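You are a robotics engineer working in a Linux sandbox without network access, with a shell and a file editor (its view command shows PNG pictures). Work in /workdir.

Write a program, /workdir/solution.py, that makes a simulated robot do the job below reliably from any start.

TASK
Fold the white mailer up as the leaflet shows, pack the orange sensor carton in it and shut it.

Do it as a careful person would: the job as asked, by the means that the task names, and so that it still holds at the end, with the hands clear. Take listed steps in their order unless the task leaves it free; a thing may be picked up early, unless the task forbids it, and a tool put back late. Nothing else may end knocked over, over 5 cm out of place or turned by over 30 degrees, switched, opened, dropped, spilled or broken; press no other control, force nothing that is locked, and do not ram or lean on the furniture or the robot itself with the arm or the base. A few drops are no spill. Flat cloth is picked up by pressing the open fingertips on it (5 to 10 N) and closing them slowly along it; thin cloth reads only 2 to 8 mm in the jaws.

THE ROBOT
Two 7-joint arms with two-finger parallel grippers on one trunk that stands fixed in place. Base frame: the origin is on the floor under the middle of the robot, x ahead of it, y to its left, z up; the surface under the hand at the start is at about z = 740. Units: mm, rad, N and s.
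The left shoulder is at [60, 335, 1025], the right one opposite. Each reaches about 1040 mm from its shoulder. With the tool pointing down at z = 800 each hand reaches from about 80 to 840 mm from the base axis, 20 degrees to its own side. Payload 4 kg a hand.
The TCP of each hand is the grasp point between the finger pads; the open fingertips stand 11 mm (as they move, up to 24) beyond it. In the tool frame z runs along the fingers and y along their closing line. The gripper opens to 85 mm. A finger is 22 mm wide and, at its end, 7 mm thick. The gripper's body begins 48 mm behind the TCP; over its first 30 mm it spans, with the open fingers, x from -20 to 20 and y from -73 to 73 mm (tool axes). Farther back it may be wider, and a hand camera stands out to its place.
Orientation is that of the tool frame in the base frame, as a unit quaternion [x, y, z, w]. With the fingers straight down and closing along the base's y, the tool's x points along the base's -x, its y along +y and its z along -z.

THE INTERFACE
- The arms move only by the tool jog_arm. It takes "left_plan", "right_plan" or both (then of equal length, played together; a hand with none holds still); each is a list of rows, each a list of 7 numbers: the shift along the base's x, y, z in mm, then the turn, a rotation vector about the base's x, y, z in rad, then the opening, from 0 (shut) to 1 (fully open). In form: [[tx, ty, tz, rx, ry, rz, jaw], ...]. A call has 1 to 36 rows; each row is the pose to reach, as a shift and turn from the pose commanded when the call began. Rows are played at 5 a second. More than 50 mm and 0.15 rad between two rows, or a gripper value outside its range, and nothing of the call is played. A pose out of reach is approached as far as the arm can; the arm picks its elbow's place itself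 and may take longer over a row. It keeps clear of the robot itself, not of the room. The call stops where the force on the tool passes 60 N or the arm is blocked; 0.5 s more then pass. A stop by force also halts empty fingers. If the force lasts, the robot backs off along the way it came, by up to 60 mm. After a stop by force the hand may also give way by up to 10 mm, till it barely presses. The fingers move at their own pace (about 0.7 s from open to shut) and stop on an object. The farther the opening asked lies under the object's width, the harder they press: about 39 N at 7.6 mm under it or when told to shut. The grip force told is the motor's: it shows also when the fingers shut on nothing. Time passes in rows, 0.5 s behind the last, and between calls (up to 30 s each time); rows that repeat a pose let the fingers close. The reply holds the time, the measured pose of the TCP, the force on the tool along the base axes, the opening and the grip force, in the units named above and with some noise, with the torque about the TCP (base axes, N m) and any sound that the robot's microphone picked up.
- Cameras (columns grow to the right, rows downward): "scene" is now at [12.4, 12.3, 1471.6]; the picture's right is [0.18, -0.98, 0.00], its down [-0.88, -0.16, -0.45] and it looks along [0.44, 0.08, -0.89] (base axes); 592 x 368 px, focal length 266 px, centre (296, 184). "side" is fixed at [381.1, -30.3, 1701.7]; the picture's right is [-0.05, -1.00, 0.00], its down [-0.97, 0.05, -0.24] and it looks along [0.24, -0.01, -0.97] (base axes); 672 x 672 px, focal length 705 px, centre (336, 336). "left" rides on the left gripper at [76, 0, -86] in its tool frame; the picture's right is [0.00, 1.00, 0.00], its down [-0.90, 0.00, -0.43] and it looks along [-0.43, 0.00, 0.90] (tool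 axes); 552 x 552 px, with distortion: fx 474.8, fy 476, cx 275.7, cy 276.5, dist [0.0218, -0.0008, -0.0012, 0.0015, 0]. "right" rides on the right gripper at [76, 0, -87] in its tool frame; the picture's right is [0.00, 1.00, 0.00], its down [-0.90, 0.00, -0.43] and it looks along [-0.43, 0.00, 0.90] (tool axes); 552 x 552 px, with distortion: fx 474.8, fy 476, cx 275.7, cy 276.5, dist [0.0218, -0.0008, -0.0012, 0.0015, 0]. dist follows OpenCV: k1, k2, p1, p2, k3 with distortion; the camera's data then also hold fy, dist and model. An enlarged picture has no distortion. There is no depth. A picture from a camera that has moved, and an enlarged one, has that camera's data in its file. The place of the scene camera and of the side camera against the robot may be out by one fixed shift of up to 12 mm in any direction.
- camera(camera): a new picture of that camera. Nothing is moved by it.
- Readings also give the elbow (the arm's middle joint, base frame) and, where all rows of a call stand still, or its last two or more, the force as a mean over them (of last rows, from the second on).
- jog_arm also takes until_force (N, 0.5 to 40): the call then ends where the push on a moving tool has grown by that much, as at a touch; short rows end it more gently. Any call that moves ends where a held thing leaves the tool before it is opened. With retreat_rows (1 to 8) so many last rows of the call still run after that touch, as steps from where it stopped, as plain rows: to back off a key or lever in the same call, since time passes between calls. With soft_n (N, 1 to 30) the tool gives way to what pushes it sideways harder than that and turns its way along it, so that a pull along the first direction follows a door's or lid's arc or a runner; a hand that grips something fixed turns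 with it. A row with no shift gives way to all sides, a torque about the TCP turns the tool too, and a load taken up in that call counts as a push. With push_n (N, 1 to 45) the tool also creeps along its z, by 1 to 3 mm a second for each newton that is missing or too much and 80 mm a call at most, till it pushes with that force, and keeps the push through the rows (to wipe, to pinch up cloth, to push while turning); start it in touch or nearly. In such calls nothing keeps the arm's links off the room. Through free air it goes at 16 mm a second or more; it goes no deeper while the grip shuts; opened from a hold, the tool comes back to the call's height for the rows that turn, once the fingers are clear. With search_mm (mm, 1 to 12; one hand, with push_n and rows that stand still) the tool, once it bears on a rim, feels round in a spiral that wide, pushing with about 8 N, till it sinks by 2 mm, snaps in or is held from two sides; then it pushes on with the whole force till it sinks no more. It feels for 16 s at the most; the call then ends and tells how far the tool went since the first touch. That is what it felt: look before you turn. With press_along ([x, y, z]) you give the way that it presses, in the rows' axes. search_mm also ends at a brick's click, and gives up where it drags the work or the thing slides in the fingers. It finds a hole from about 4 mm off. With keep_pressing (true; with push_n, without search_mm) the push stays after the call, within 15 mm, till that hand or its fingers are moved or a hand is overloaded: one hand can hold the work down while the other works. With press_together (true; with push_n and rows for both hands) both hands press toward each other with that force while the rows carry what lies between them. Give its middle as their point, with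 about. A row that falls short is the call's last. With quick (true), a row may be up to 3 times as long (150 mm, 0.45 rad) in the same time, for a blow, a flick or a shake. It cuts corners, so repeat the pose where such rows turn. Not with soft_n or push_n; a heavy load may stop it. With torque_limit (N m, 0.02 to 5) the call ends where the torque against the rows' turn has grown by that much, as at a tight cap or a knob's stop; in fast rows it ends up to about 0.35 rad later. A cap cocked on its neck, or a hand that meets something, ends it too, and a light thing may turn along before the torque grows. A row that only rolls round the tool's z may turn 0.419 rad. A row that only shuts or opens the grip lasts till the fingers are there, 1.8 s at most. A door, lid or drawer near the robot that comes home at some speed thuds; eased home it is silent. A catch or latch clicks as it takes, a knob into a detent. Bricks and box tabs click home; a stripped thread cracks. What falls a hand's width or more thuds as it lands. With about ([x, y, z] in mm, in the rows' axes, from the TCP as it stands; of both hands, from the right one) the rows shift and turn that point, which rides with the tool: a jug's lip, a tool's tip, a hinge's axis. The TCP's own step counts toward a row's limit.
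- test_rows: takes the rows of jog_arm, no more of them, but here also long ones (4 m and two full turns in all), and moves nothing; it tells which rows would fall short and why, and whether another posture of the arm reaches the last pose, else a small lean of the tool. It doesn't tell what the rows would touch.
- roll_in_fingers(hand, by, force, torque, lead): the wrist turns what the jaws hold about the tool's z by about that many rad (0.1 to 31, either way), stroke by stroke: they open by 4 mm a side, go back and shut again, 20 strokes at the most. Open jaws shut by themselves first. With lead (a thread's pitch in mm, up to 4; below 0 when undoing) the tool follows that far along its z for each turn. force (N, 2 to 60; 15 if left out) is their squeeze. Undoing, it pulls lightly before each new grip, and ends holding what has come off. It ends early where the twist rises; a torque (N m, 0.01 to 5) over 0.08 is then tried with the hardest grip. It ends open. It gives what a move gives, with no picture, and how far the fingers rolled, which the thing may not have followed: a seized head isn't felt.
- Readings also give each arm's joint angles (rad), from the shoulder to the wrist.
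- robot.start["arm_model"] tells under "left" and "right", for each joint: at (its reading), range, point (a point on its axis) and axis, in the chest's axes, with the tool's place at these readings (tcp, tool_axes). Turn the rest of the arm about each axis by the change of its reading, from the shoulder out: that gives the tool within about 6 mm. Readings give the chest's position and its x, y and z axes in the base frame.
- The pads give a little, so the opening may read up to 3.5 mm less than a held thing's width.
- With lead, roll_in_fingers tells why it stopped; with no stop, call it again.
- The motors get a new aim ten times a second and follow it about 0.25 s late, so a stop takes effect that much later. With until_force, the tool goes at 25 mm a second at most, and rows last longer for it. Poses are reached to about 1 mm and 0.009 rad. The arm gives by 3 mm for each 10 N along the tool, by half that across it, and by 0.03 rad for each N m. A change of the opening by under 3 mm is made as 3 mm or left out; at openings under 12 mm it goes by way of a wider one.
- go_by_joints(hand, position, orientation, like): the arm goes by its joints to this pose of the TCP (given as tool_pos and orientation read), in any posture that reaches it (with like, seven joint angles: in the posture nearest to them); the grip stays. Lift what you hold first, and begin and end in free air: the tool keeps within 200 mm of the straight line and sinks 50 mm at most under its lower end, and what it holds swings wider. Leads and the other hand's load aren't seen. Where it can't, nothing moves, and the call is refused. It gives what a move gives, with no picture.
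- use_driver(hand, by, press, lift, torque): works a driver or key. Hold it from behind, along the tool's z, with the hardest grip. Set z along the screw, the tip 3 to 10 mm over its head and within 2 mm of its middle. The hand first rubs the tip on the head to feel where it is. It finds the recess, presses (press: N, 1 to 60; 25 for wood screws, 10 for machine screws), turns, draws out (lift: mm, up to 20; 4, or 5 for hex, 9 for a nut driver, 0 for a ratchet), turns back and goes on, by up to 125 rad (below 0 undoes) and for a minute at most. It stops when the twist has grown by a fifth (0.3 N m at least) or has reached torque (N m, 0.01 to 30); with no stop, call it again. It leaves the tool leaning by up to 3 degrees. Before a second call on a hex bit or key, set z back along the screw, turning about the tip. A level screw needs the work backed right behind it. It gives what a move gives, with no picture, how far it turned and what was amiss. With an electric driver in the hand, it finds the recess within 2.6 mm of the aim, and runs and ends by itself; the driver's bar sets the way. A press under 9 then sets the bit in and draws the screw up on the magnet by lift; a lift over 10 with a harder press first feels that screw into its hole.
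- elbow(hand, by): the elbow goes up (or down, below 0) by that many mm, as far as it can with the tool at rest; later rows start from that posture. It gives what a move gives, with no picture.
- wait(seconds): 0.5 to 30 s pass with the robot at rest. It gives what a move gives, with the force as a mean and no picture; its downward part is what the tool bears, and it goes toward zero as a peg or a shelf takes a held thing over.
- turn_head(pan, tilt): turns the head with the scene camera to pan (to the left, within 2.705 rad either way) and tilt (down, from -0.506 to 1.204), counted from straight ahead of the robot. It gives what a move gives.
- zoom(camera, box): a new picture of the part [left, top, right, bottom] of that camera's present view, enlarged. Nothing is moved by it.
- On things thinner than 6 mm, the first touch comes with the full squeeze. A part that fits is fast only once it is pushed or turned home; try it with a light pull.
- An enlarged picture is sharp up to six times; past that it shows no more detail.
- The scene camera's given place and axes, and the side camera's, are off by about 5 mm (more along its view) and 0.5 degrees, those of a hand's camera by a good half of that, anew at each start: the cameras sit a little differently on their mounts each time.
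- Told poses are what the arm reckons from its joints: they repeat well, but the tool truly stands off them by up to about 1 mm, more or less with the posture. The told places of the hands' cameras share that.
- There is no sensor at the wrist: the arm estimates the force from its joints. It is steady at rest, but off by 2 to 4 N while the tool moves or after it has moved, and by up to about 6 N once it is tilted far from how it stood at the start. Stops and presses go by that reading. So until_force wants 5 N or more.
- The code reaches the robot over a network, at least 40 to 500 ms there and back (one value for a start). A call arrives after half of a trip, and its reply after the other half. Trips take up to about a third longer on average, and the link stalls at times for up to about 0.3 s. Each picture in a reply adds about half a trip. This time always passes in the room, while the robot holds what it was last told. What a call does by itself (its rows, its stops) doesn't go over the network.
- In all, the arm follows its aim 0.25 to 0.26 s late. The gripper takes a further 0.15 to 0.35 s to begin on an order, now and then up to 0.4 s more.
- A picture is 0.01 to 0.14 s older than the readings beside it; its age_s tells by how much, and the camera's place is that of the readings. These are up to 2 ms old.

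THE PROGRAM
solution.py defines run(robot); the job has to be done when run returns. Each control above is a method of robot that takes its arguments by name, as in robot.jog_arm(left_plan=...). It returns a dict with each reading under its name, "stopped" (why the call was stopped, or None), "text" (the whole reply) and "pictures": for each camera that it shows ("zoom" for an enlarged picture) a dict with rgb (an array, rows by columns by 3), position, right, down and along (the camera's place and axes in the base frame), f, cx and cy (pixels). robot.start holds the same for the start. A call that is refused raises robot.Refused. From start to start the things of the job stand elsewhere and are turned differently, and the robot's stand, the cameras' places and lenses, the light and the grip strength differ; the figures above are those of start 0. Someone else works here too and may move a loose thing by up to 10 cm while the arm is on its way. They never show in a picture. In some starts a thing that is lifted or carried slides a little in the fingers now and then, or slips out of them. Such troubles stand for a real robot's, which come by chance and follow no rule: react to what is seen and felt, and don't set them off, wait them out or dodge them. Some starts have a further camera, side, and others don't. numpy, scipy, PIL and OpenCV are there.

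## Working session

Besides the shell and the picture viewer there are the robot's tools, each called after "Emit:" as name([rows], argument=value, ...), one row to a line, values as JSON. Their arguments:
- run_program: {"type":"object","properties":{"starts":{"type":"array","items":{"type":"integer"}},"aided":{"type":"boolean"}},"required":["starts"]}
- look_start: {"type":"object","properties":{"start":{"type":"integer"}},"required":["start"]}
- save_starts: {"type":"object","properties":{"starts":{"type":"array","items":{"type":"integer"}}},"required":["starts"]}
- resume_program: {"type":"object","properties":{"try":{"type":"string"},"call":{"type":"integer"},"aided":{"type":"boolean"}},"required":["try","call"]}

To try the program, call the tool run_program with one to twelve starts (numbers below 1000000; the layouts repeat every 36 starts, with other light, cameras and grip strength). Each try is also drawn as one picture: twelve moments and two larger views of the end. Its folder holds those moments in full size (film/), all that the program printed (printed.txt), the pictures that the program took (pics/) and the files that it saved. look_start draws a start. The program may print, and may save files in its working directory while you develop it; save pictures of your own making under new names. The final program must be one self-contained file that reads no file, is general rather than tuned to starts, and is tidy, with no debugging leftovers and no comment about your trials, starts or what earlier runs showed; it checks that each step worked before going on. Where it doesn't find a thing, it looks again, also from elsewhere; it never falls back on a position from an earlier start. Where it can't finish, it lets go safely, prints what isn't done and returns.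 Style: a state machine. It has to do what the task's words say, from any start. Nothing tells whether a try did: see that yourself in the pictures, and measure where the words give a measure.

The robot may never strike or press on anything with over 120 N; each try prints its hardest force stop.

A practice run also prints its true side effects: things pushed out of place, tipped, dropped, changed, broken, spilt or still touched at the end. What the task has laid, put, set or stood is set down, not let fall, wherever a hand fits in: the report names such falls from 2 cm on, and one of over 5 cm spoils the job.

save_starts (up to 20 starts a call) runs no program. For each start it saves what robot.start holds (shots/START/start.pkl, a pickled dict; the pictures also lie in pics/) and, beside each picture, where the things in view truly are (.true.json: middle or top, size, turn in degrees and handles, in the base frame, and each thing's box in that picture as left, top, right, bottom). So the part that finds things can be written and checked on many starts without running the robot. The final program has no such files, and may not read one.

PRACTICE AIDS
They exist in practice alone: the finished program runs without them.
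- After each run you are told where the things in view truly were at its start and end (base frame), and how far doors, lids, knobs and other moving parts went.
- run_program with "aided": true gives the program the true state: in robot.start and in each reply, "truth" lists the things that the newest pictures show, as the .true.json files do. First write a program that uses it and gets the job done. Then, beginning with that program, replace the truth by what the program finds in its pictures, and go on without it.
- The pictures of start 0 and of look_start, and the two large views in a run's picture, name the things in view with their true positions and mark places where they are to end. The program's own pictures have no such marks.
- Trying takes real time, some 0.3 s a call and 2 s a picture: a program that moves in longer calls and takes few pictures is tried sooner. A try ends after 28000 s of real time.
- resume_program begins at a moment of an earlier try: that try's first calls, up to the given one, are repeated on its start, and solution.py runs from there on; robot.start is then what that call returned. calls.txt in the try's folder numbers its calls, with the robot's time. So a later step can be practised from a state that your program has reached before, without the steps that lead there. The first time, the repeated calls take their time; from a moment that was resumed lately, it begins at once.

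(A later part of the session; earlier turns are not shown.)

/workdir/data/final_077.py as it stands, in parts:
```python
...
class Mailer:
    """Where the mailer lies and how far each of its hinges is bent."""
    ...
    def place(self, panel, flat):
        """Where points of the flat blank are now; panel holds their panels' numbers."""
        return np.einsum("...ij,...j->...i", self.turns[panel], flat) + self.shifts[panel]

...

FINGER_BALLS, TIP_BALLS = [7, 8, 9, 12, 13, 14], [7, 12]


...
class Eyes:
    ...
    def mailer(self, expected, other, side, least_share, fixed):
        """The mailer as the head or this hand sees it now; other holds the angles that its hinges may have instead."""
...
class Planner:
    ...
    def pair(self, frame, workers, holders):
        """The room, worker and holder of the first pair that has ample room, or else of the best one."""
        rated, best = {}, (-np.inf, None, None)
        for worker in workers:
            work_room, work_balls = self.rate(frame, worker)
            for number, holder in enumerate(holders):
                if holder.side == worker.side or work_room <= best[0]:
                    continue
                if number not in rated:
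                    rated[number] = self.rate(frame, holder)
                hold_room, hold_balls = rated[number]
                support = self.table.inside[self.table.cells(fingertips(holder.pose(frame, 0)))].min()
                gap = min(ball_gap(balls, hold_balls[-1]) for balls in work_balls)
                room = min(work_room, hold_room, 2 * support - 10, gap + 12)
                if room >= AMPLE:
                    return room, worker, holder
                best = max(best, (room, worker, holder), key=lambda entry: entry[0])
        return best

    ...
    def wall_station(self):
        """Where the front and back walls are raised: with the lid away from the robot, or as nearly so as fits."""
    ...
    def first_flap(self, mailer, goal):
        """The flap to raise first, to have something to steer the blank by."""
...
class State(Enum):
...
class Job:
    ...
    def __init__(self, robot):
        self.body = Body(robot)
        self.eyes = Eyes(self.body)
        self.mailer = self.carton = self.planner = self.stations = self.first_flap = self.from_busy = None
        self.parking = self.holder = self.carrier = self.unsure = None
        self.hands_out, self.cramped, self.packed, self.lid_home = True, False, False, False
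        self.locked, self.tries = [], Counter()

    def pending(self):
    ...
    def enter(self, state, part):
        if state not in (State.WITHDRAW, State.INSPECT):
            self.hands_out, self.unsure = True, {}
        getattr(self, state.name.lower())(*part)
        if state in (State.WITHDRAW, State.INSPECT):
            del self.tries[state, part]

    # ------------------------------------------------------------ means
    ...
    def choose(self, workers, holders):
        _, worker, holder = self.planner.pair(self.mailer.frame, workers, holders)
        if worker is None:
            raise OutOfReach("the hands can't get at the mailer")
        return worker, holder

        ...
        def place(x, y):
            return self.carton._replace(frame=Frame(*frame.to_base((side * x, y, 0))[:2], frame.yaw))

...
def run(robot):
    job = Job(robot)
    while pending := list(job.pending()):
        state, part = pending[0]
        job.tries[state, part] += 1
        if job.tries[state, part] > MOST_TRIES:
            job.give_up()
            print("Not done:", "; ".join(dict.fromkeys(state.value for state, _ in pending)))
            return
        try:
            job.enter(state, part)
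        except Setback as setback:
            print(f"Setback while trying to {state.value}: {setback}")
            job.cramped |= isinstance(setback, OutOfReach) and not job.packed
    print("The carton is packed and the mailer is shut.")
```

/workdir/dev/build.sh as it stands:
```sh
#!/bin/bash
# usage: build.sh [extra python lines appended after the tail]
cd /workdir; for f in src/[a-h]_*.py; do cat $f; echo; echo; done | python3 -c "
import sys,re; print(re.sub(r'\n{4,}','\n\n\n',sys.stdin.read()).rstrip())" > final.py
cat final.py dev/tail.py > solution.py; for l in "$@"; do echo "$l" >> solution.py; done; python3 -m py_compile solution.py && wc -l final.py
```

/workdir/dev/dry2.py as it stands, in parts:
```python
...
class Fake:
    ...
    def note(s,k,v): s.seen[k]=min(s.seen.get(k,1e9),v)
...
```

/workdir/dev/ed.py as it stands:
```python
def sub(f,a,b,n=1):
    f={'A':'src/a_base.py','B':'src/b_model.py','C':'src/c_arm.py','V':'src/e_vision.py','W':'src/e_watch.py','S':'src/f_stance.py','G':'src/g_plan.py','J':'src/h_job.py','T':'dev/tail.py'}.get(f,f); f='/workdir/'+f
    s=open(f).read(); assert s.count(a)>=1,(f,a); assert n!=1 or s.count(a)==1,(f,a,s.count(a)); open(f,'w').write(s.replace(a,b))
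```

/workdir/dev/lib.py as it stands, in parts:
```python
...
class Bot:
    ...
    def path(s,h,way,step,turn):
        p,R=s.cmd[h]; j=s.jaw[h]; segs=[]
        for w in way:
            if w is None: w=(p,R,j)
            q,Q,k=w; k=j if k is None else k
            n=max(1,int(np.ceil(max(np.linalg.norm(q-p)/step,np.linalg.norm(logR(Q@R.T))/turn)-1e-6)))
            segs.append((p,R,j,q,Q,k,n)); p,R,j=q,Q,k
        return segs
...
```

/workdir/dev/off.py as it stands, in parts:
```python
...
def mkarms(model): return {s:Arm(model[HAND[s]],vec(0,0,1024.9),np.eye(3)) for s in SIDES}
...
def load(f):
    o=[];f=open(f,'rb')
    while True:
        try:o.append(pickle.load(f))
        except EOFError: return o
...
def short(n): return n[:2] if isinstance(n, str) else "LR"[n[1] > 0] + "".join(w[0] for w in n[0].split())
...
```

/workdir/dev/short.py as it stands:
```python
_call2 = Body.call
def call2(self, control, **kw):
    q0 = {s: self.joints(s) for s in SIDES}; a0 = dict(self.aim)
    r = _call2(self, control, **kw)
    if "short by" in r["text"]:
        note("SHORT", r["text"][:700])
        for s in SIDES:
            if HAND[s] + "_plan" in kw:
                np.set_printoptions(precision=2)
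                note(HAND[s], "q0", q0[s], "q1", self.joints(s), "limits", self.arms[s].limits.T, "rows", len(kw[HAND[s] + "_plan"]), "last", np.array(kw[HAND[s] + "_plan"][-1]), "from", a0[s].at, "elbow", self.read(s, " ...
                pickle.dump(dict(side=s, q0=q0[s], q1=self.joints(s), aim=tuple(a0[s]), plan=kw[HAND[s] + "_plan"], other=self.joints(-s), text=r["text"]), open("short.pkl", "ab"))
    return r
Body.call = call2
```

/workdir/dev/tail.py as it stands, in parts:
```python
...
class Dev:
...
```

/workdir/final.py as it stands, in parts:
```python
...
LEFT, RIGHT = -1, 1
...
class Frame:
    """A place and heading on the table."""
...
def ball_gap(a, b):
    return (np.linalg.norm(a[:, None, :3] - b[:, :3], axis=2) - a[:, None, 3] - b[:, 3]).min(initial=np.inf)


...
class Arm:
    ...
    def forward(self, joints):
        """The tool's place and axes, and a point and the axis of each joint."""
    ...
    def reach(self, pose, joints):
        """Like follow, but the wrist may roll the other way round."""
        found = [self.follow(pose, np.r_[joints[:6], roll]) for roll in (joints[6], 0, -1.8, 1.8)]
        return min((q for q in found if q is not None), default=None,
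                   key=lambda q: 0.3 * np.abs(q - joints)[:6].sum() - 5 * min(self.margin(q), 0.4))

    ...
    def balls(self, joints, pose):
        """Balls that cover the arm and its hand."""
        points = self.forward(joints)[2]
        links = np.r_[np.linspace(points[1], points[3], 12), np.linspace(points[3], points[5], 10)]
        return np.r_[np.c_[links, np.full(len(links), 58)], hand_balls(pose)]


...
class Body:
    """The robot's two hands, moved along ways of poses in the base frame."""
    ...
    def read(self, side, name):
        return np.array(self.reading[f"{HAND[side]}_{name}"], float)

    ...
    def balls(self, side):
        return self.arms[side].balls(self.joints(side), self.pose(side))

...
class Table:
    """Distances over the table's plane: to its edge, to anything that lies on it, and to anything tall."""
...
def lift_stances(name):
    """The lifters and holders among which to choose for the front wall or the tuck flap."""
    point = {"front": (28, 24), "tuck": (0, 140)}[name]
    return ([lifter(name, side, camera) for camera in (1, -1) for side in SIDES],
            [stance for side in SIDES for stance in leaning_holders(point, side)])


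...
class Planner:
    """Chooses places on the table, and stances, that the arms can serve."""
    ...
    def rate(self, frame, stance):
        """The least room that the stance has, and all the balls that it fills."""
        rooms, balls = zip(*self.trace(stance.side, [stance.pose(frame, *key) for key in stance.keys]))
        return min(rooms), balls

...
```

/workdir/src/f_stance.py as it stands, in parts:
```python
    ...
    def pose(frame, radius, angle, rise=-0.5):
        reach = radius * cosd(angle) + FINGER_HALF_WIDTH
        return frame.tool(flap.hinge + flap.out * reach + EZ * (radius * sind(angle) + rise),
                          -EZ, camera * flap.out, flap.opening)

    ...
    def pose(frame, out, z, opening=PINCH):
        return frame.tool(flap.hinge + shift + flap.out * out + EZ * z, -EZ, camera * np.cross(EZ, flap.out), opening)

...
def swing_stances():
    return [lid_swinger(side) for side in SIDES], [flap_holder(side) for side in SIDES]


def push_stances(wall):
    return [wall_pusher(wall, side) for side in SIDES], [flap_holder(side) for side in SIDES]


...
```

```bash
cd /workdir && grep -n "def leaning_holders" -B14 -A22 src/f_stance.py; sed -n 1,60p dev/dry2.py; ls shots | head -50 | tr '\n' ' '
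```

```text
65-    def pose(frame, x, y, opening=32, rise=0):
66-        return frame.tool((side * x, wall * y, 25 + rise), inward(side, 19), EZ, opening, pad=-wall * EY)
67-
68-    return Stance(side, pose, [(150, 96, 12), (114, 96), (57, 48, 4)])
69-
70-
71-def wing_folder(side):
72-    """Level fingers from the side at the height of the upright lid; y is where the front finger's pad is."""
73-    def pose(frame, x, y, opening=32, jaw=None):
74-        return frame.tool((side * x, y, 117), inward(side, 19), -EZ, opening, pad=-EY, jaw=jaw)
75-
76-    return Stance(side, pose, [(160, 75), (106, 75), (49, 48, 4)])
77-
78-
79:def leaning_holders(point, side):
80-    """Shut fingers on a point of the flat blank, leaning toward their own arm to leave room for the other hand."""
81-    def stance(swing, camera):
82-        def pose(frame, rise):
83-            wrist = heading(rad(swing - side * 90) - frame.yaw)
84-            return frame.tool(vec(*point, rise + 7 * cosd(50)), -wrist * cosd(50) - EZ * sind(50),
85-                              camera * side * np.cross(wrist, EZ))
86-        return Stance(side, pose, [(70,), (0,)])
87-
88-    return [stance(swing, camera) for camera in (1, -1) for swing in (0, -35, 35)]
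89-
90-
91-def flap_holder(side):
92-    """Open fingers on the flat side flap."""
93-    def pose(frame, rise):
94-        return frame.tool((side * 170, 0, rise + 7 * cosd(60)), inward(side, 60), EZ, 74)
95-
96-    return Stance(side, pose, [(70,), (0,)])
97-
98-
99-def floor_holder(side):
100-    """Shut fingers on the floor between the standing walls, leaning and coming in well clear of the lid."""
101-    def pose(frame, rise):
exec(open('/workdir/dev/off.py').read())
import sys,functools
from scipy.spatial import cKDTree
A=vec; tip_len=tip_length
src=open('/workdir/dev/coll.py').read(); exec(src[src.index('def boxpts'):src.index('def handpts')])
def handpts(p): return {k:v[::2]@p.axes.T+p.at for k,v in hand(round(p.jaw)).items()}
DENSE=vec(*[(x,y,1.5) for x in np.arange(-207,207,3) for y in np.arange(-107,255,3)]); DENSE=DENSE[panel_at(DENSE)>=0]; DP=panel_at(DENSE); PN=list(PANELS)
class Fake:
    class Refused(Exception): pass
    def __init__(s,st):
        s.arms=mkarms(st['arm_model']); s.t=0; s.seen={}; s.free=False; s.job=None; s.last=None
        s.S={k:[Pose(np.array(st[HAND[k]+'_tool_pos']),Rotation.from_quat(st[HAND[k]+'_orientation']).as_matrix(),85),np.array(st[HAND[k]+'_joint angles'])] for k in SIDES}
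        s.start=dict(st,**s.reply())
    def reply(s):
        r=dict(clock=s.t,stopped=None,text='')
        for k,(p,q) in s.S.items():
            h=HAND[k]; r.update({h+'_tool_pos':p.at,h+'_orientation':Rotation.from_matrix(p.axes).as_quat(),h+'_gripper_width':p.jaw,h+'_ft_force':np.zeros(3),h+'_grip_force':0,h+'_joint angles':q})
        return r
    def note(s,k,v): s.seen[k]=min(s.seen.get(k,1e9),v)
    def jog_arm(s,left_plan=None,right_plan=None,**kw):
        W={k:p for k,p in((LEFT,left_plan),(RIGHT,right_plan)) if p}; S0={k:s.S[k][0] for k in W}; m=s.job.mailer
        if m is not s.last: s.last=m; s.tree=cKDTree(m.place(DP,DENSE))
        for i in range(len(next(iter(W.values())))):
            s.t+=0.2
            for k in W:
                r=W[k][i]; p=Pose(S0[k].at+r[:3],rot(r[3:6])@S0[k].axes,r[6]*FULL_OPENING); h=HAND[k][0]
                assert np.linalg.norm(p.at-s.S[k][0].at)<50 and np.linalg.norm(rotvec(p.axes@s.S[k][0].axes.T))<0.15
                q=s.arms[k].follow(p,s.S[k][1])
                if q is None: s.note(h+'-NOIK'+'t'*s.free,0); q=s.arms[k].reach(p,s.S[k][1]); q=s.S[k][1] if q is None else q
                g=np.minimum(q-s.arms[k].limits[:,0],s.arms[k].limits[:,1]-q)
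                if g.min()<0.08: s.note(h+'-J%d'%(g.argmin()+1),g.min())
                s.S[k]=[p,q]
                if FINE:
                  for n,P in handpts(p).items():
                    if not s.free and n in('pad','backing'): continue
                    d,j=s.tree.query(P,distance_upper_bound=7); a=d.argmin()
                    if d[a]<7: s.note(f"{h}{'T'*s.free}-{n}/{PN[DP[j[a]]]}",d[a]-1.5)
                    if P[:,2].min()<TABLE_Z+4: s.note(f'{h}-{n}/table',P[:,2].min()-TABLE_Z)
                g=s.job.planner.table.room(hand_balls(p))
                if g<5: s.note(h+'-leaflet'+'t'*s.free,g); DBG and print(h,s.free,round(g),p.at,p.axes[:,2])
            g=ball_gap(*[s.arms[k].balls(s.S[k][1],s.S[k][0]) for k in SIDES])
            if g<0:
                a,b=[np.concatenate(list(handpts(s.S[k][0]).values()))[::2] for k in SIDES]; d=cKDTree(a).query(b,distance_upper_bound=30)[0].min()
                s.note('balls',g)
                if d<15: s.note('HANDS'+'t'*s.free,d)
        s.t+=0.8; return s.reply()
    def wait(s,seconds): s.t+=seconds+0.3; return s.reply()
Eyes.mailer=Eyes.glance=lambda self,m,*a:m
Eyes.check_under_hand=lambda *a:None
_creep=Job.creep
def creep(self,stance,*keys,**k):
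    _creep(self,stance,*keys,**k)
    if tuple(keys[-1])==(86,12,14): self.body.clicks+=1
Job.creep=creep
Eyes.carton=lambda self,m,c,s=None:c
Job.check_grip=lambda *a:None
_travel=Body.travel
def travel(self,*a,**k):
    self.robot.free=True
    try: _travel(self,*a,**k)
0 1 10 11 12 13 14 15 16 17 18 19 2 20 21 22 23 24 25 26 27 28 29 3 30 31 32 33 34 35 4 5 6 7 8 9 
```

```bash
cd /workdir && sed -n 60,110p dev/dry2.py; cat dev/off.py; ls data | grep -v looks
```

```text
    try: _travel(self,*a,**k)
    finally: self.robot.free=False
Body.travel=travel
DBG=os.environ.get('DBG')
maps=pickle.load(open('/workdir/data/maps.pkl','rb')); FINE=sys.argv[1]=='fine'
for s in map(int,sys.argv[2:]):
    st=pickle.load(open(f'/workdir/shots/{s}/start.pkl','rb')); mp,cp,td=maps[s]; t=Table.__new__(Table); t.__dict__.update(td)
    r=Fake(st); j=r.job=Job(r); j.mailer=Mailer(Frame(*mp)); j.carton=Carton(Frame(*cp),CARTON); P=j.planner=Planner(j.body.arms,t)
    j.eyes.hand=LEFT; j.withdraw(); mid=j.mailer.frame.to_base(PIVOT); side=LEFT if mid[1]>0 else RIGHT
    for c in (-EY,EX,EY): j.travel(side,P.viewpoint(side,mid,c,60,205))
    j.withdraw(); print(f'--- {s}',r.seen); r.seen={}
    a=P.wall_station(); j.stations=a,P.side_station(a); j.first_flap=P.first_flap(j.mailer,a); j.from_busy=P.busy_area(j.mailer,j.first_flap,*j.stations); t0=time.time()
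    while pend:=list(j.pending()):
        state,part=pend[0]; j.tries[state,part]+=1
        if j.tries[state,part]>3: print('GIVE UP',state,part); break
        try: j.enter(state,part)
        except Setback as e: print('  SETBACK',state.name,part,e)
        if state not in(State.WITHDRAW,State.INSPECT): name=state.name+str(part)
        if state is State.INSPECT:
            if FINE or r.seen: print(f'{r.t:.0f}',name,' '.join(f'{k}:{v:.1f}' for k,v in r.seen.items()).replace("'",'').replace(', ',''),flush=True)
            r.seen={}
    print('stations',[f.place for f in j.stations]);print('end',round(r.t),'cpu',round(time.time()-t0))
import pickle,glob,os,time
for f in sorted(glob.glob('/workdir/src/[a-h]_*.py')): exec(compile(open(f).read(),f,'exec'))
np.set_printoptions(precision=2,suppress=True,linewidth=170)
def mkarms(model): return {s:Arm(model[HAND[s]],vec(0,0,1024.9),np.eye(3)) for s in SIDES}
def shot_balls(arms,sh,only=None):
    return np.concatenate([arms[s].balls(np.array(sh['q'][HAND[s]]),Pose(*sh['pose'][HAND[s]],sh['w'][HAND[s]])) for s in SIDES])
def draw(view,mailer,k=1):
    im=view.camera.picture['rgb'].copy(); im[view.clear==0]=im[view.clear==0]*vec(1,.6,.6)
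    im=cv2.resize(im,None,fx=k,fy=k,interpolation=cv2.INTER_CUBIC)
    n,flat,px,nm=view.rims(mailer)
    if len(n):
        o,d=view.drops(px,nm,2)
        for p,oo,dd in zip(px,o,d): cv2.circle(im,np.int32((p*k-.5)*16),int(16*max(1,k*.6)),(0,255,0) if dd>.12 and abs(oo)<1.3 else (255,0,0),-1,cv2.LINE_AA,4)
    return im
def tile(ims,cols,name='v'):
    H=max(i.shape[0] for i in ims); W=max(i.shape[1] for i in ims); o=[]
    for i in ims: a=np.zeros((H,W,3),np.uint8); a[:i.shape[0],:i.shape[1]]=i if i.ndim==3 else i[...,None]; o.append(a)
    while len(o)%cols: o.append(o[0]*0)
    cv2.imwrite(f'/workdir/pics/{name}.png',np.vstack([np.hstack(o[i:i+cols]) for i in range(0,len(o),cols)])[...,::-1])
import json
def truth(s):
    T=json.load(open(glob.glob(f'/workdir/shots/{s}/pics/*scene.true.json')[0])); T=T if isinstance(T,list) else T['things']; return {t['name']:t for t in T}
def start_view(s,crop=False):
    st=pickle.load(open(f'/workdir/shots/{s}/start.pkl','rb')); arms=mkarms(st['arm_model'])
    balls=np.concatenate([arms[k].balls(np.array(st[HAND[k]+'_joint angles']),Pose(np.array(st[HAND[k]+'_tool_pos']),Rotation.from_quat(st[HAND[k]+'_orientation']).as_matrix(),85)) for k in SIDES])
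    p=dict(st['pictures']['scene'])
    if crop:
        px=Camera(p).project(np.array([[150,0,740],[1050,0,740],[520,560,740],[520,-560,740.]])); l,t=np.maximum(px.min(0),0).astype(int); r,b=px.max(0).astype(int)
        p['rgb']=cv2.resize(p['rgb'][t:b,l:r],None,fx=1.7,fy=1.7,interpolation=cv2.INTER_CUBIC); p['f']*=1.7; p['cx']=(p['cx']-l)*1.7; p['cy']=(p['cy']-t)*1.7
    return st,View(Camera(p),balls)
def mapim(view,t,things=(),k=1):
    g=table_grid(t.LOW,t.HIGH,t.CELL); im=np.stack([view.on_table(view.rgb[...,i].copy(),g) for i in range(3)],-1).clip(0,255).astype(np.uint8)
    im[np.abs(t.inside)<5]=(0,255,0); im[t.from_things==0]=(255,0,255); im[t.from_tall==0]=(160,0,0)
    for polys,col in things:
        for f in polys: cv2.polylines(im,[np.int32(((f[:,:2]-t.LOW)/t.CELL)[:,::-1]*16)],True,col,1,cv2.LINE_AA,4)
    return np.ascontiguousarray(im[250:25:-1,310:40:-1])
def load(f):
    o=[];f=open(f,'rb')
    while True:
        try:o.append(pickle.load(f))
        except EOFError: return o
NAMES = {"front wall": "front", "back wall": "back", "lid": "lid", "tuck flap": "tuck"}
for _s, _w in HAND.items():
    NAMES |= {f"{_w} {a}": (b, _s) for a, b in (("front ear", "front ear"), ("back ear", "back ear"), ("outer wall", "outer"), ("wall top", "ridge"), ("inner wall", "inner"), ("lid wing", "wing"))}
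def short(n): return n[:2] if isinstance(n, str) else "LR"[n[1] > 0] + "".join(w[0] for w in n[0].split())
def vw(r):
    p=dict(r['pic']); p['rgb']=cv2.imdecode(p['rgb'],1); return View(Camera(p,r['fix'],r.get('mount',np.eye(3))),r['balls'])
def true_of(r):
    m=r['T']['white mailer']; return Mailer(Frame(*m['centre'][:2],rad(m['yaw'])),{NAMES[n]:t['now'] for n,t in r['T'].items() if n in NAMES})
def prior_of(r): return Mailer(Frame(*r['place']),r['bends'])
final_060.py
final_077.py
log_051_0.txt
log_051_14.txt
log_051_25.txt
log_051_33.txt
log_052_0.txt
log_052_19.txt
log_052_20.txt
log_052_25.txt
log_052_33.txt
log_052_4.txt
log_053_0.txt
log_053_14.txt
log_053_19.txt
log_053_25.txt
log_053_33.txt
log_053_7.txt
log_054_37.txt
log_054_38.txt
log_054_39.txt
log_054_41.txt
log_054_42.txt
log_054_43.txt
log_054_49.txt
log_054_55.txt
log_054_58.txt
log_054_69.txt
log_054_70.txt
log_054_71.txt
log_055_101.txt
log_055_107.txt
log_055_73.txt
log_055_76.txt
log_055_79.txt
log_055_80.txt
log_055_81.txt
log_055_84.txt
log_055_87.txt
log_055_88.txt
log_055_91.txt
log_055_93.txt
log_056_115.txt
log_056_116.txt
log_056_118.txt
log_056_119.txt
log_056_125.txt
log_056_126.txt
log_056_128.txt
log_056_131.txt
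log_056_132.txt
log_056_134.txt
log_056_135.txt
log_056_136.txt
log_057_109.txt
log_057_110.txt
log_057_118.txt
log_057_119.txt
log_057_126.txt
log_057_131.txt
log_057_132.txt
log_057_134.txt
log_057_137.txt
log_057_138.txt
log_057_139.txt
log_057_140.txt
log_061_149.txt
log_062_149.txt
log_063_149.txt
log_065_156.txt
log_065_157.txt
log_065_158.txt
log_065_159.txt
log_065_160.txt
log_065_161.txt
log_065_162.txt
log_065_163.txt
log_065_164.txt
log_065_165.txt
log_065_166.txt
log_065_167.txt
log_072_163.txt
log_072_169.txt
log_072_170.txt
log_072_171.txt
log_072_172.txt
log_072_175.txt
log_072_185.txt
log_072_186.txt
log_072_189.txt
log_072_199.txt
maps.pkl
r060
survey_14.pkl
survey_20.pkl
survey_24.pkl
survey_25.pkl
survey_33.pkl
survey_4.pkl
```

```bash
cd /workdir && cat > dev/t30.py <<'E'
exec(open('/workdir/dev/off.py').read())
import sys
maps=pickle.load(open('data/maps.pkl','rb')); st=pickle.load(open('shots/2/start.pkl','rb'))
arms=mkarms(st['arm_model']); t=Table.__new__(Table); t.__dict__.update(maps[2][2]); P=Planner(arms,t)
S=load('runs/080_start218/short.pkl')[0]
def at(side,q,jaw=0):
    a,x,_,_=arms[side].forward(q); return arms[side].balls(q,Pose(a,x,jaw))
L,R=at(LEFT,S['q1']),at(RIGHT,S['other'])
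D=np.linalg.norm(L[:,None,:3]-R[:,:3],axis=2)-L[:,None,3]-R[:,3]; i,j=np.unravel_index(D.argmin(),D.shape); print('true gap',D.min(),i,j,L[i],R[j])
print('links',D[:22,:22].min(),'Llinks-Rhand',D[:22,22:].min(),'Lhand-Rlinks',D[22:,:22].min())
print('q',S['q1'],S['other'])
f=Frame(578,-102,rad(-55)); W,H=lift_stances('front')
for a,w in enumerate(W):
    wr,wb=P.rate(f,w)
    for b,h in enumerate(H):
        if h.side==w.side: continue
        hr,hb=P.rate(f,h); print(a,b,HAND[w.side],'%.0f %.0f'%(wr,hr),np.array([ball_gap(x,hb[-1]) for x in wb]))
E
python3 dev/t30.py
```

```text
true gap 9.072121467007392 21 13 [ 490.91 -176.96 1150.63   58.  ] [ 492.79 -300.17 1129.24   58.  ]
links 9.072121467007392 Llinks-Rhand 210.02538825063044 Lhand-Rlinks 34.873111317205314
q [ 0.65  1.13 -0.71  0.79  0.65  1.38  1.32] [ 0.08  1.28  0.08  0.79 -0.66  1.53  0.76]
0 6 left 41 70 [-15.38 -34.57 -31.  ]
0 7 left 41 65 [-46.93 -52.36 -44.76]
0 8 left 41 58 [ -7.19   2.3  -10.94]
0 9 left 41 143 [ 19.6   -3.02 -25.26]
0 10 left 41 89 [-46.93 -44.21 -44.76]
0 11 left 41 58 [52.4  47.06 10.39]
1 0 right 58 46 [91.01 62.57 38.8 ]
1 1 right 58 10 [98.42 67.27 45.27]
1 2 right 58 126 [ 30.28  15.36 -10.94]
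1 3 right 58 139 [94.69 62.57 42.79]
1 4 right 58 10 [98.42 67.27 45.27]
1 5 right 58 126 [66.3  47.86 10.39]
2 6 left 41 70 [-15.38 -34.57 -31.  ]
2 7 left 41 65 [-46.93 -52.36 -44.76]
2 8 left 41 58 [ -7.1    2.38 -10.94]
2 9 left 41 143 [ 19.6  -12.14 -25.26]
2 10 left 41 89 [-46.93 -44.21 -44.76]
2 11 left 41 58 [52.49 12.48 10.39]
3 0 right 98 46 [61.72 19.77 22.37]
3 1 right 98 10 [64.58 24.1  22.73]
3 2 right 98 126 [ 30.28  12.48 -10.94]
3 3 right 98 139 [61.72 19.77 22.37]
3 4 right 98 10 [64.58 24.1  22.73]
3 5 right 98 126 [57.09 12.48 10.39]
```

```bash
cd /workdir && nproc && python3 - <<'E'
s=open('dev/dry2.py').read()
if 'LINKS' not in s:
    s=s.replace("            if g<0:\n","""            a,b=[s.arms[k].balls(s.S[k][1],s.S[k][0]) for k in SIDES]; gl=min(ball_gap(a[:22],b),ball_gap(a,b[:22]))
            if gl<32: s.note('LINKS',gl)
            if g<0:
""")
    open('dev/dry2.py','w').write(s)
E
time (for k in 0 1 2 3; do OMP_NUM_THREADS=1 python3 dev/dry2.py coarse $(seq $k 4 35) > /tmp/dry_$k.txt 2>&1 & done; wait); cat /tmp/dry_?.txt | grep -E "^---|LINKS|SETBACK|GIVE|Error" | sed 's/ {.*//' | awk '/^---/{printf "\n%s:", $2; next}{for(i=1;i<=NF;i++) if($i ~ /LINKS/) printf " %s %s;", $2, $i; if ($0 ~ /SETBACK|GIVE|Error/) printf " %s", $0}'
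```

```text
2

0: LOCK_SIDE(1,) LINKS:29.8; LOCK_SIDE(-1,) LINKS:22.2;
4: LOCK_SIDE(-1,) LINKS:17.7;
8: LOCK_SIDE(-1,) LINKS:17.6;
12: LOCK_SIDE(-1,) LINKS:8.5;
16: LIFT('front',) LINKS:30.9; LOCK_SIDE(-1,) LINKS:8.3;
20: LOCK_SIDE(1,) LINKS:26.3;
24: LOCK_SIDE(-1,) LINKS:-15.0;
28: LOCK_SIDE(-1,) LINKS:8.5;
32: LOCK_SIDE(1,) LINKS:29.6; LOCK_SIDE(-1,) LINKS:22.1;
1: LOCK_SIDE(-1,) LINKS:-15.1;
5: SWING() LINKS:17.0; LOCK_SIDE(1,) LINKS:-50.5; LOCK_SIDE(-1,) LINKS:22.3;
9: LOCK_SIDE(-1,) LINKS:-7.7;
13: LOCK_SIDE(-1,) LINKS:-15.0;
17: LOCK_SIDE(-1,) LINKS:8.3;
21: LOCK_SIDE(-1,) LINKS:8.3;
25: LOCK_SIDE(-1,) LINKS:-3.1;
29: LOCK_SIDE(-1,) LINKS:-15.1;
33: LOCK_SIDE(-1,) LINKS:8.4;
2: LOCK_SIDE(1,) LINKS:29.8; LOCK_SIDE(-1,) LINKS:22.1;
6: LOCK_SIDE(-1,) LINKS:-15.2;
10: LOCK_SIDE(1,) LINKS:29.7; LOCK_SIDE(-1,) LINKS:22.1;
14: LOCK_SIDE(1,) LINKS:29.8; LOCK_SIDE(-1,) LINKS:22.3;
18: LOCK_SIDE(1,) LINKS:29.8; LOCK_SIDE(-1,) LINKS:22.2;
22: LOCK_SIDE(-1,) LINKS:8.6;
26: LOCK_SIDE(-1,) LINKS:-15.0;
30: LOCK_SIDE(1,) LINKS:29.7; LOCK_SIDE(-1,) LINKS:22.3;
34: LOCK_SIDE(-1,) LINKS:-15.1;
3: LOCK_SIDE(1,) LINKS:19.0; LOCK_SIDE(-1,) LINKS:31.7;
7: LOCK_SIDE(-1,) LINKS:18.6;
11: LOCK_SIDE(1,) LINKS:29.7; LOCK_SIDE(-1,) LINKS:22.1;
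15: LOCK_SIDE(1,) LINKS:29.8; LOCK_SIDE(-1,) LINKS:22.1;
19: LOCK_SIDE(-1,) LINKS:-68.4;
23: LIFT('front',) LINKS:3.8; LOCK_SIDE(-1,) LINKS:12.0;
27: LOCK_SIDE(1,) LINKS:-48.1; LOCK_SIDE(-1,) LINKS:26.0;
31: LOCK_SIDE(1,) LINKS:29.8; LOCK_SIDE(-1,) LINKS:22.1;
35: LOCK_SIDE(-1,) LINKS:8.2;
real	4m16.164s
user	8m1.284s
sys	0m0.351s
```

```bash
cd /workdir && python3 - <<'E'
from PIL import Image, ImageDraw
import glob,os
ps=[p for p in sorted(glob.glob('runs/079_start220/pics/*.png')) if int(os.path.basename(p)[:3])>365]
print([os.path.basename(p) for p in ps])
ps=ps[:25]
W=Image.new('RGB',(5*320,((len(ps)+4)//5)*220))
for i,p in enumerate(ps):
    im=Image.open(p).convert('RGB'); im.thumbnail((320,220)); ImageDraw.Draw(im).text((3,3),os.path.basename(p),fill=(255,255,0)); W.paste(im,((i%5)*320,(i//5)*220))
W.save('/tmp/v.png')
E
sed -n 320,400p runs/079_start220/calls.txt | tr '\n' ';' | sed 's/ s jog_arm//g'; grep -n "def grasp_pose" -A8 src/f_stance.py; grep -n "PINCH *=\|^CARTON" src/*.py
```

```text
['366_left.png', '377_zoom.png', '378_zoom.png', '380_zoom.png', '383_zoom.png', '386_left.png', '397_zoom.png', '398_zoom.png', '400_zoom.png', '403_zoom.png', '406_left.png', '417_zoom.png', '418_zoom.png', '420_zoom.png', '423_zoom.png', '426_left.png', '441_zoom.png', '442_zoom.png', '444_zoom.png', '465_zoom.png', '467_zoom.png', '470_zoom.png', '497_right.png']
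320 762.7;321 764.5;322 765.7;323 767.8;324 771.2;325 774.1;326 776.9;327 781.0;328 781.3 s zoom;329 781.9 s zoom;330 787.2;331 787.5 s zoom;332 791.0;333 792.4;334 792.7 s zoom;335 798.2;336 799.5;337 799.8 s camera;338 802.6;339 804.5;340 806.6;341 807.6;342 808.9;343 814.5;344 817.4;345 820.4;346 824.5;347 824.8 s zoom;348 825.5 s zoom;349 830.6;350 830.9 s zoom;351 834.4;352 835.9;353 836.2 s zoom;354 841.7;355 842.9;356 843.2 s camera;357 846.1;358 848.0;359 850.3;360 851.3;361 852.6;362 858.4;363 861.4;364 864.5;365 868.5;366 868.9 s zoom;367 869.5 s zoom;368 874.6;369 874.9 s zoom;370 878.4;371 879.8;372 880.2 s zoom;373 885.7;374 886.9;375 887.2 s camera;376 890.0;377 891.8;378 894.1;379 895.2;380 901.1;381 903.5;382 905.2;383 907.0;384 908.2;385 911.7;386 913.7;387 916.5;388 920.6;389 921.0 s zoom;390 923.3 s zoom;391 928.4;392 928.7 s zoom;393 932.5;394 936.6;395 938.2;396 941.0;397 942.9;398 944.5;399 946.9;400 949.4;182:def grasp_pose(carton, camera, rise, jaw=None):
183-    """Upright fingers across the carton, their tips half way down its sides."""
184-    tip = EZ * (carton.size[2] - 13 + rise)
185-    return carton.frame.tool(tip, -EZ, camera * EX, carton.size[1], jaw=jaw or carton.size[1] - 5)
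186-
187-
src/a_base.py:19:CARTON = np.array([100.0, 42.0, 28.0])
src/a_base.py:21:PINCH = CARD  # the opening of fingers that are told to shut on the card
```

View /tmp/v.png

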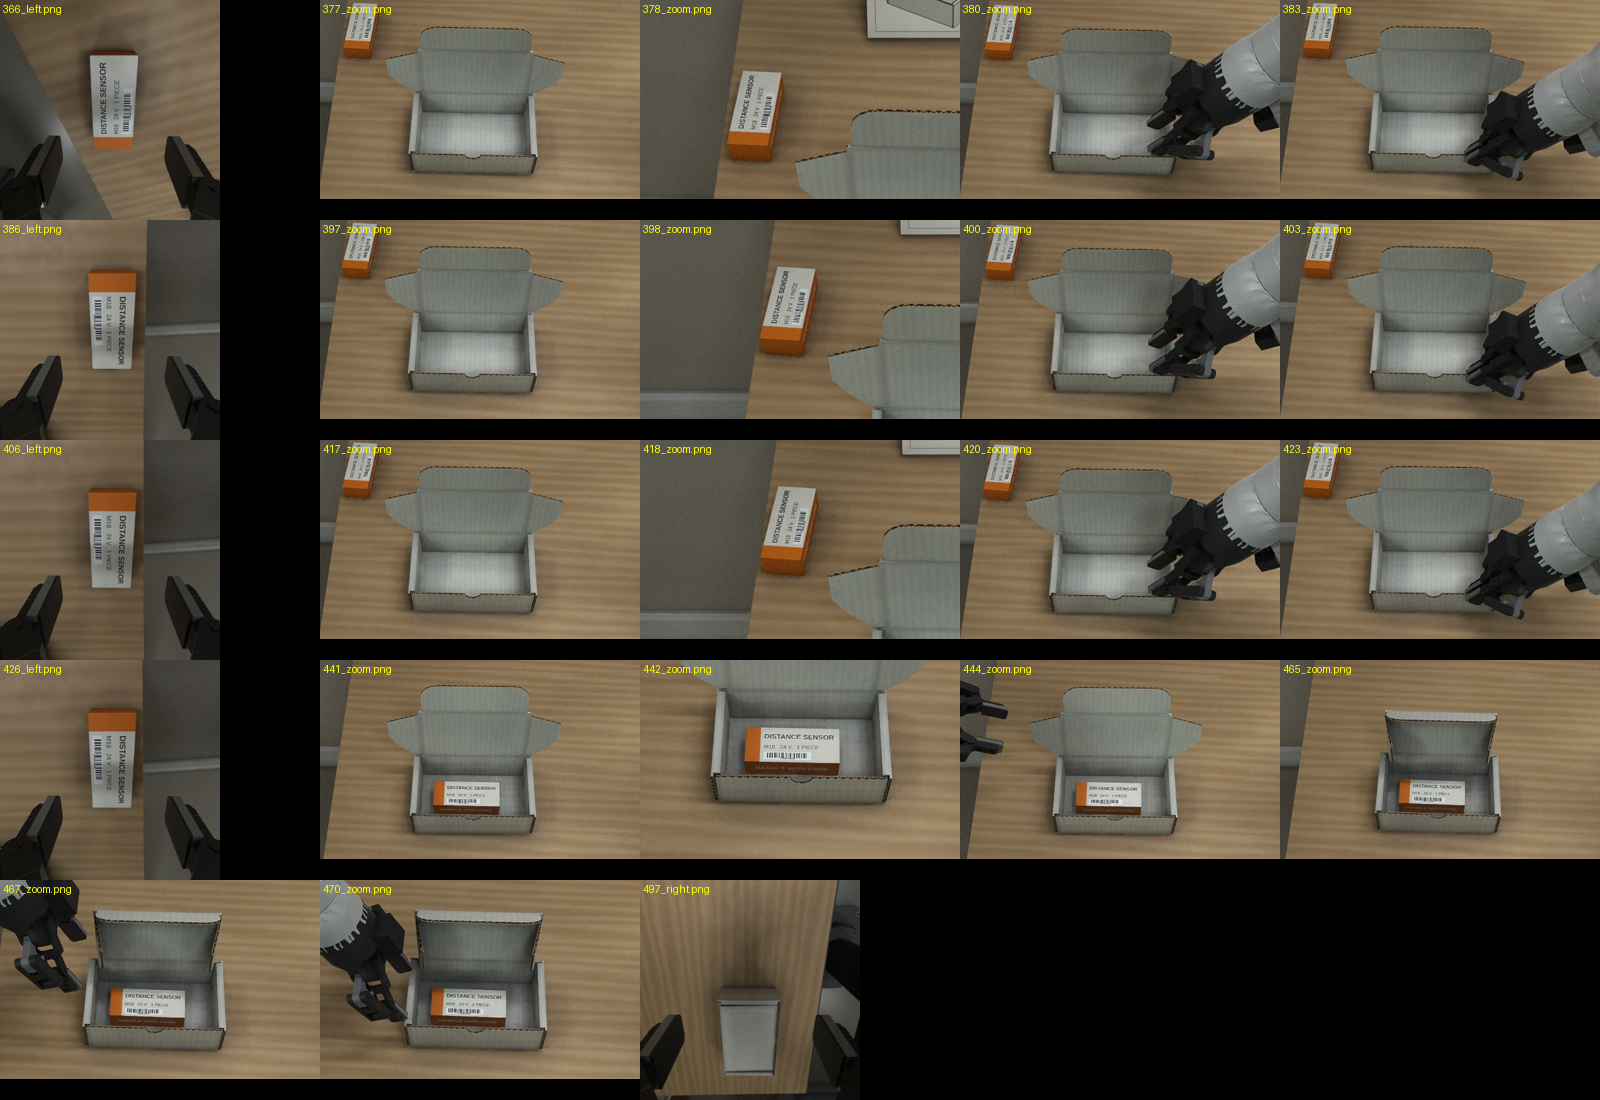

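```bash
cd /workdir && python3 - <<'E'
exec(open('dev/ed.py').read())
sub('C','''FINGER_BALLS, TIP_BALLS = [7, 8, 9, 12, 13, 14], [7, 12]
''','''FINGER_BALLS, TIP_BALLS = [7, 8, 9, 12, 13, 14], [7, 12]  # among the balls of a hand
LINK_BALLS = slice(22)  # among the balls of an arm
''')
sub('G','''                gap = min(ball_gap(balls, hold_balls[-1]) for balls in work_balls)
                room = min(work_room, hold_room, 2 * support - 10, gap + 12)
''','''                gap = min(ball_gap(balls, hold_balls[-1]) for balls in work_balls)
                link_gap = min(ball_gap(balls[LINK_BALLS], hold_balls[-1][LINK_BALLS]) for balls in work_balls)
                room = min(work_room, hold_room, 2 * support - 10, gap + 12, link_gap - 3)
''')
sub('J','''        self.locked, self.tries = [], Counter()
''','''        self.locked, self.tries, self.shortfalls = [], Counter(), 0
''')
sub('J','''        if state not in (State.WITHDRAW, State.INSPECT):
            self.hands_out, self.unsure = True, {}
        getattr(self, state.name.lower())(*part)
        if state in (State.WITHDRAW, State.INSPECT):
            del self.tries[state, part]
''','''        recurring = state in (State.WITHDRAW, State.INSPECT)
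        if not recurring:
            self.hands_out, self.unsure = True, {}
        try:
            getattr(self, state.name.lower())(*part)
        except OutOfReach:
            self.cramped, self.shortfalls = not self.packed, self.shortfalls + 1
            raise
        if recurring:
            del self.tries[state, part]
        else:
            self.shortfalls = 0
''')
sub('J','''            job.cramped |= isinstance(setback, OutOfReach) and not job.packed
''','')
sub('J','''        _, worker, holder = self.planner.pair(self.mailer.frame, workers, holders)
''','''        """A worker's and a holder's stance; each time that a hand has fallen short, another worker is preferred."""
        first = self.shortfalls % len(workers)
        _, worker, holder = self.planner.pair(self.mailer.frame, workers[first:] + workers[:first], holders)
''')
E
grep -n "def push_stances" -A8 src/f_stance.py
cat > dev/t31.py <<'E'
exec(open('/workdir/dev/off.py').read())
import sys
maps=pickle.load(open('data/maps.pkl','rb'))
old={}; exec(open('data/final_077.py').read(),old)
def idx(P,f,WH):
    W,H=WH; r,w,h=P.pair(f,W,H); return (W.index(w),H.index(h)),round(r)
for s in map(int,sys.argv[1:]):
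    st=pickle.load(open(f'shots/{s}/start.pkl','rb')); arms=mkarms(st['arm_model']); mp,cp,td=maps[s]
    t=Table.__new__(Table); t.__dict__.update(td); out=[]
    for C in (old['Planner'],Planner):
        P=C(arms,t); a=P.wall_station(); m=Mailer(Frame(*mp)); fl=P.first_flap(m,a)
        out.append([tuple(a.place.round(2).tolist()),fl,idx(P,m.frame,lift_stances(fl))]+[idx(P,a,c) for c in (swing_stances(), push_stances(1), push_stances(-1), lift_stances("tuck"), lift_stances("front"))])
    d=[(i,x,y) for i,(x,y) in enumerate(zip(*out)) if (x!=y if i<2 else x[0]!=y[0])]
    print(s,d or 'same', min(o[1] for o in out[1][2:]),flush=True)
E
time (for k in 0 1; do OMP_NUM_THREADS=1 python3 dev/t31.py $(seq $k 2 35) > /tmp/t31_$k.txt 2>&1 & done; wait); sort -n /tmp/t31_?.txt
```

```text
172:def push_stances(wall):
173-    return [wall_pusher(wall, side) for side in SIDES], [flap_holder(side) for side in SIDES]
174-
175-
176-def side_stances(side):
177-    """What one hand has to reach once the front and back walls stand."""
178-    return [ear_folder(1, side), ear_folder(-1, side), wing_folder(side), lifter(("inner", side), side),
179-            floor_holder(side)]
180-
0 same 22
1 same 25
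2 same 22
3 same 21
4 same 24
5 same 21
6 same 25
7 same 24
8 same 20
9 same 20
10 same 22
11 same 20
12 same 25
13 same 25
14 same 22
15 same 28
16 same 22
17 same 27
18 same 22
19 same 25
20 same 22
21 same 20
22 same 29
23 same 25
24 same 25
25 same 20
26 same 25
27 same 25
28 same 28
29 same 25
30 same 22
31 same 28
32 same 22
33 same 21
34 same 23
35 same 28
real	2m31.208s
user	4m15.697s
sys	0m0.174s
```

```bash
cd /workdir && python3 - <<'E'
exec(open('/workdir/dev/off.py').read())
maps=pickle.load(open('data/maps.pkl','rb')); print(maps[2][0],deg(maps[2][0][2]))
st=pickle.load(open('shots/2/start.pkl','rb')); arms=mkarms(st['arm_model']); t=Table.__new__(Table); t.__dict__.update(maps[2][2]); P=Planner(arms,t)
for f in (Frame(*maps[2][0]),Frame(578,-102,rad(-55))):
    W,H=lift_stances('front'); r,w,h=P.pair(f,W,H); print(r,W.index(w),H.index(h))
    wb=P.rate(f,W[0])[1]; hb=P.rate(f,H[11])[1]; print([round(ball_gap(b[:22],hb[-1][:22])) for b in wb])
    for side,stance in ((LEFT,W[0]),(RIGHT,H[11])):
        q=arms[side].reach(stance.pose(f,*stance.keys[0]),P.posture[side]); print(q, arms[side].forward(q)[2][3])
E
grep -n "right_elbow" runs/080_start218/log.txt | head -2; python3 -c "
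import pickle;print(pickle.load(open('/workdir/runs/080_start218/short.pkl','rb'))['text'][-520:])"; grep -n "^def lifter" -A16 src/f_stance.py
```

```text
[ 578.   -102.     -0.96] -55.0
22.394647109451924 0 11
[52, 47, 73]
[ 0.77  1.13 -0.37  0.69  0.34  1.36  1.52] [ 335.17   68.86 1206.94]
[-0.1   1.22 -0.52  0.78 -0.14  1.51  0.46] [ 452.18 -374.81 1170.75]
22.394647109451924 0 11
[52, 47, 73]
[ 0.77  1.13 -0.37  0.69  0.34  1.36  1.52] [ 335.17   68.86 1206.94]
[-0.1   1.22 -0.52  0.78 -0.14  1.51  0.46] [ 452.18 -374.81 1170.75]
763.5]
right_orientation: [0.893, 0.286, -0.1, -0.332]
right_ft_force: [-8.9, -5.5, 32.8]
right_still pressing with: 35
right_ft_torque: [0.23, 0.67, 0.08]
right_gripper_width: 0.0
right_grip_force: 31.9
right_joint angles: [0.084, 1.278, 0.08, 0.787, -0.663, 1.529, 0.761]
right_elbow: [462.1, -302.0, 1146.1]
left joints allow a turn about the tool's z of: [1.745, -0.698]
chest position: [-1.0, 0.1, 1025.0]
chest axes: [[1.0, -0.0001, 0.0009], [0.0001, 1.0, 0.0], [-0.0009, 0.0, 1.0]]
head pan, tilt: [-0.002, 1.018]
18:def lifter(name, side, camera=1):
19-    """The side of the upright fingers against a flap's edge, at a radius and angle about its hinge."""
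20-    flap = FLAPS[name]
21-
22-    def pose(frame, radius, angle, rise=-0.5):
23-        reach = radius * cosd(angle) + FINGER_HALF_WIDTH
24-        return frame.tool(flap.hinge + flap.out * reach + EZ * (radius * sind(angle) + rise),
25-                          -EZ, camera * flap.out, flap.opening)
26-
27-    return Stance(side, pose, [(flap.length + 5, 0, 70), (flap.length + 5, 0), (flap.length, 90)])
28-
29-
30-def pincher(name, side, camera, shift=np.zeros(3)):
31-    """Upright fingers astride a flap, their middle so far out from its hinge."""
32-    flap = FLAPS[name]
33-
34-    def pose(frame, out, z, opening=PINCH):
```

```bash
cd /workdir && python3 - <<'E'
exec(open('dev/ed.py').read())
sub('C','''FINGER_BALLS, TIP_BALLS = [7, 8, 9, 12, 13, 14], [7, 12]  # among the balls of a hand
LINK_BALLS = slice(22)  # among the balls of an arm
''','''FINGER_BALLS, TIP_BALLS = [7, 8, 9, 12, 13, 14], [7, 12]  # among the balls of a hand
''')
sub('G','''                link_gap = min(ball_gap(balls[LINK_BALLS], hold_balls[-1][LINK_BALLS]) for balls in work_balls)
                room = min(work_room, hold_room, 2 * support - 10, gap + 12, link_gap - 3)
''','''                room = min(work_room, hold_room, 2 * support - 10, gap + 12)
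''')
E
cat > dev/carton.py <<'E'
_call3 = Body.call
def call3(self, control, **kw):
    r = _call3(self, control, **kw)
    if Dev.state[:4] in ("PACK", "PARK") and control == "jog_arm":
        t = Dev.T.get("orange sensor carton", {}); note("      carton", t.get("centre"), t.get("yaw"), t.get("tilt"), "L", self.pose(LEFT).at, "rows", len(kw.get("left_plan", [])), r["stopped"] or "")
    return r
Body.call = call3
E
dev/build.sh "$(cat dev/short.py)" "$(cat dev/carton.py)"; diff final.py data/final_077.py
```

```text
1940 final.py
258c258
< FINGER_BALLS, TIP_BALLS = [7, 8, 9, 12, 13, 14], [7, 12]  # among the balls of a hand
---
> FINGER_BALLS, TIP_BALLS = [7, 8, 9, 12, 13, 14], [7, 12]
1437c1437
<         self.locked, self.tries, self.shortfalls = [], Counter(), 0
---
>         self.locked, self.tries = [], Counter()
1480,1481c1480
<         recurring = state in (State.WITHDRAW, State.INSPECT)
<         if not recurring:
---
>         if state not in (State.WITHDRAW, State.INSPECT):
1483,1488c1482,1483
<         try:
<             getattr(self, state.name.lower())(*part)
<         except OutOfReach:
<             self.cramped, self.shortfalls = not self.packed, self.shortfalls + 1
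<             raise
<         if recurring:
---
>         getattr(self, state.name.lower())(*part)
>         if state in (State.WITHDRAW, State.INSPECT):
1490,1491d1484
<         else:
<             self.shortfalls = 0
1556,1558c1549
<         """A worker's and a holder's stance; each time that a hand has fallen short, another worker is preferred."""
<         first = self.shortfalls % len(workers)
<         _, worker, holder = self.planner.pair(self.mailer.frame, workers[first:] + workers[:first], holders)
---
>         _, worker, holder = self.planner.pair(self.mailer.frame, workers, holders)
1939a1931
>             job.cramped |= isinstance(setback, OutOfReach) and not job.packed
```

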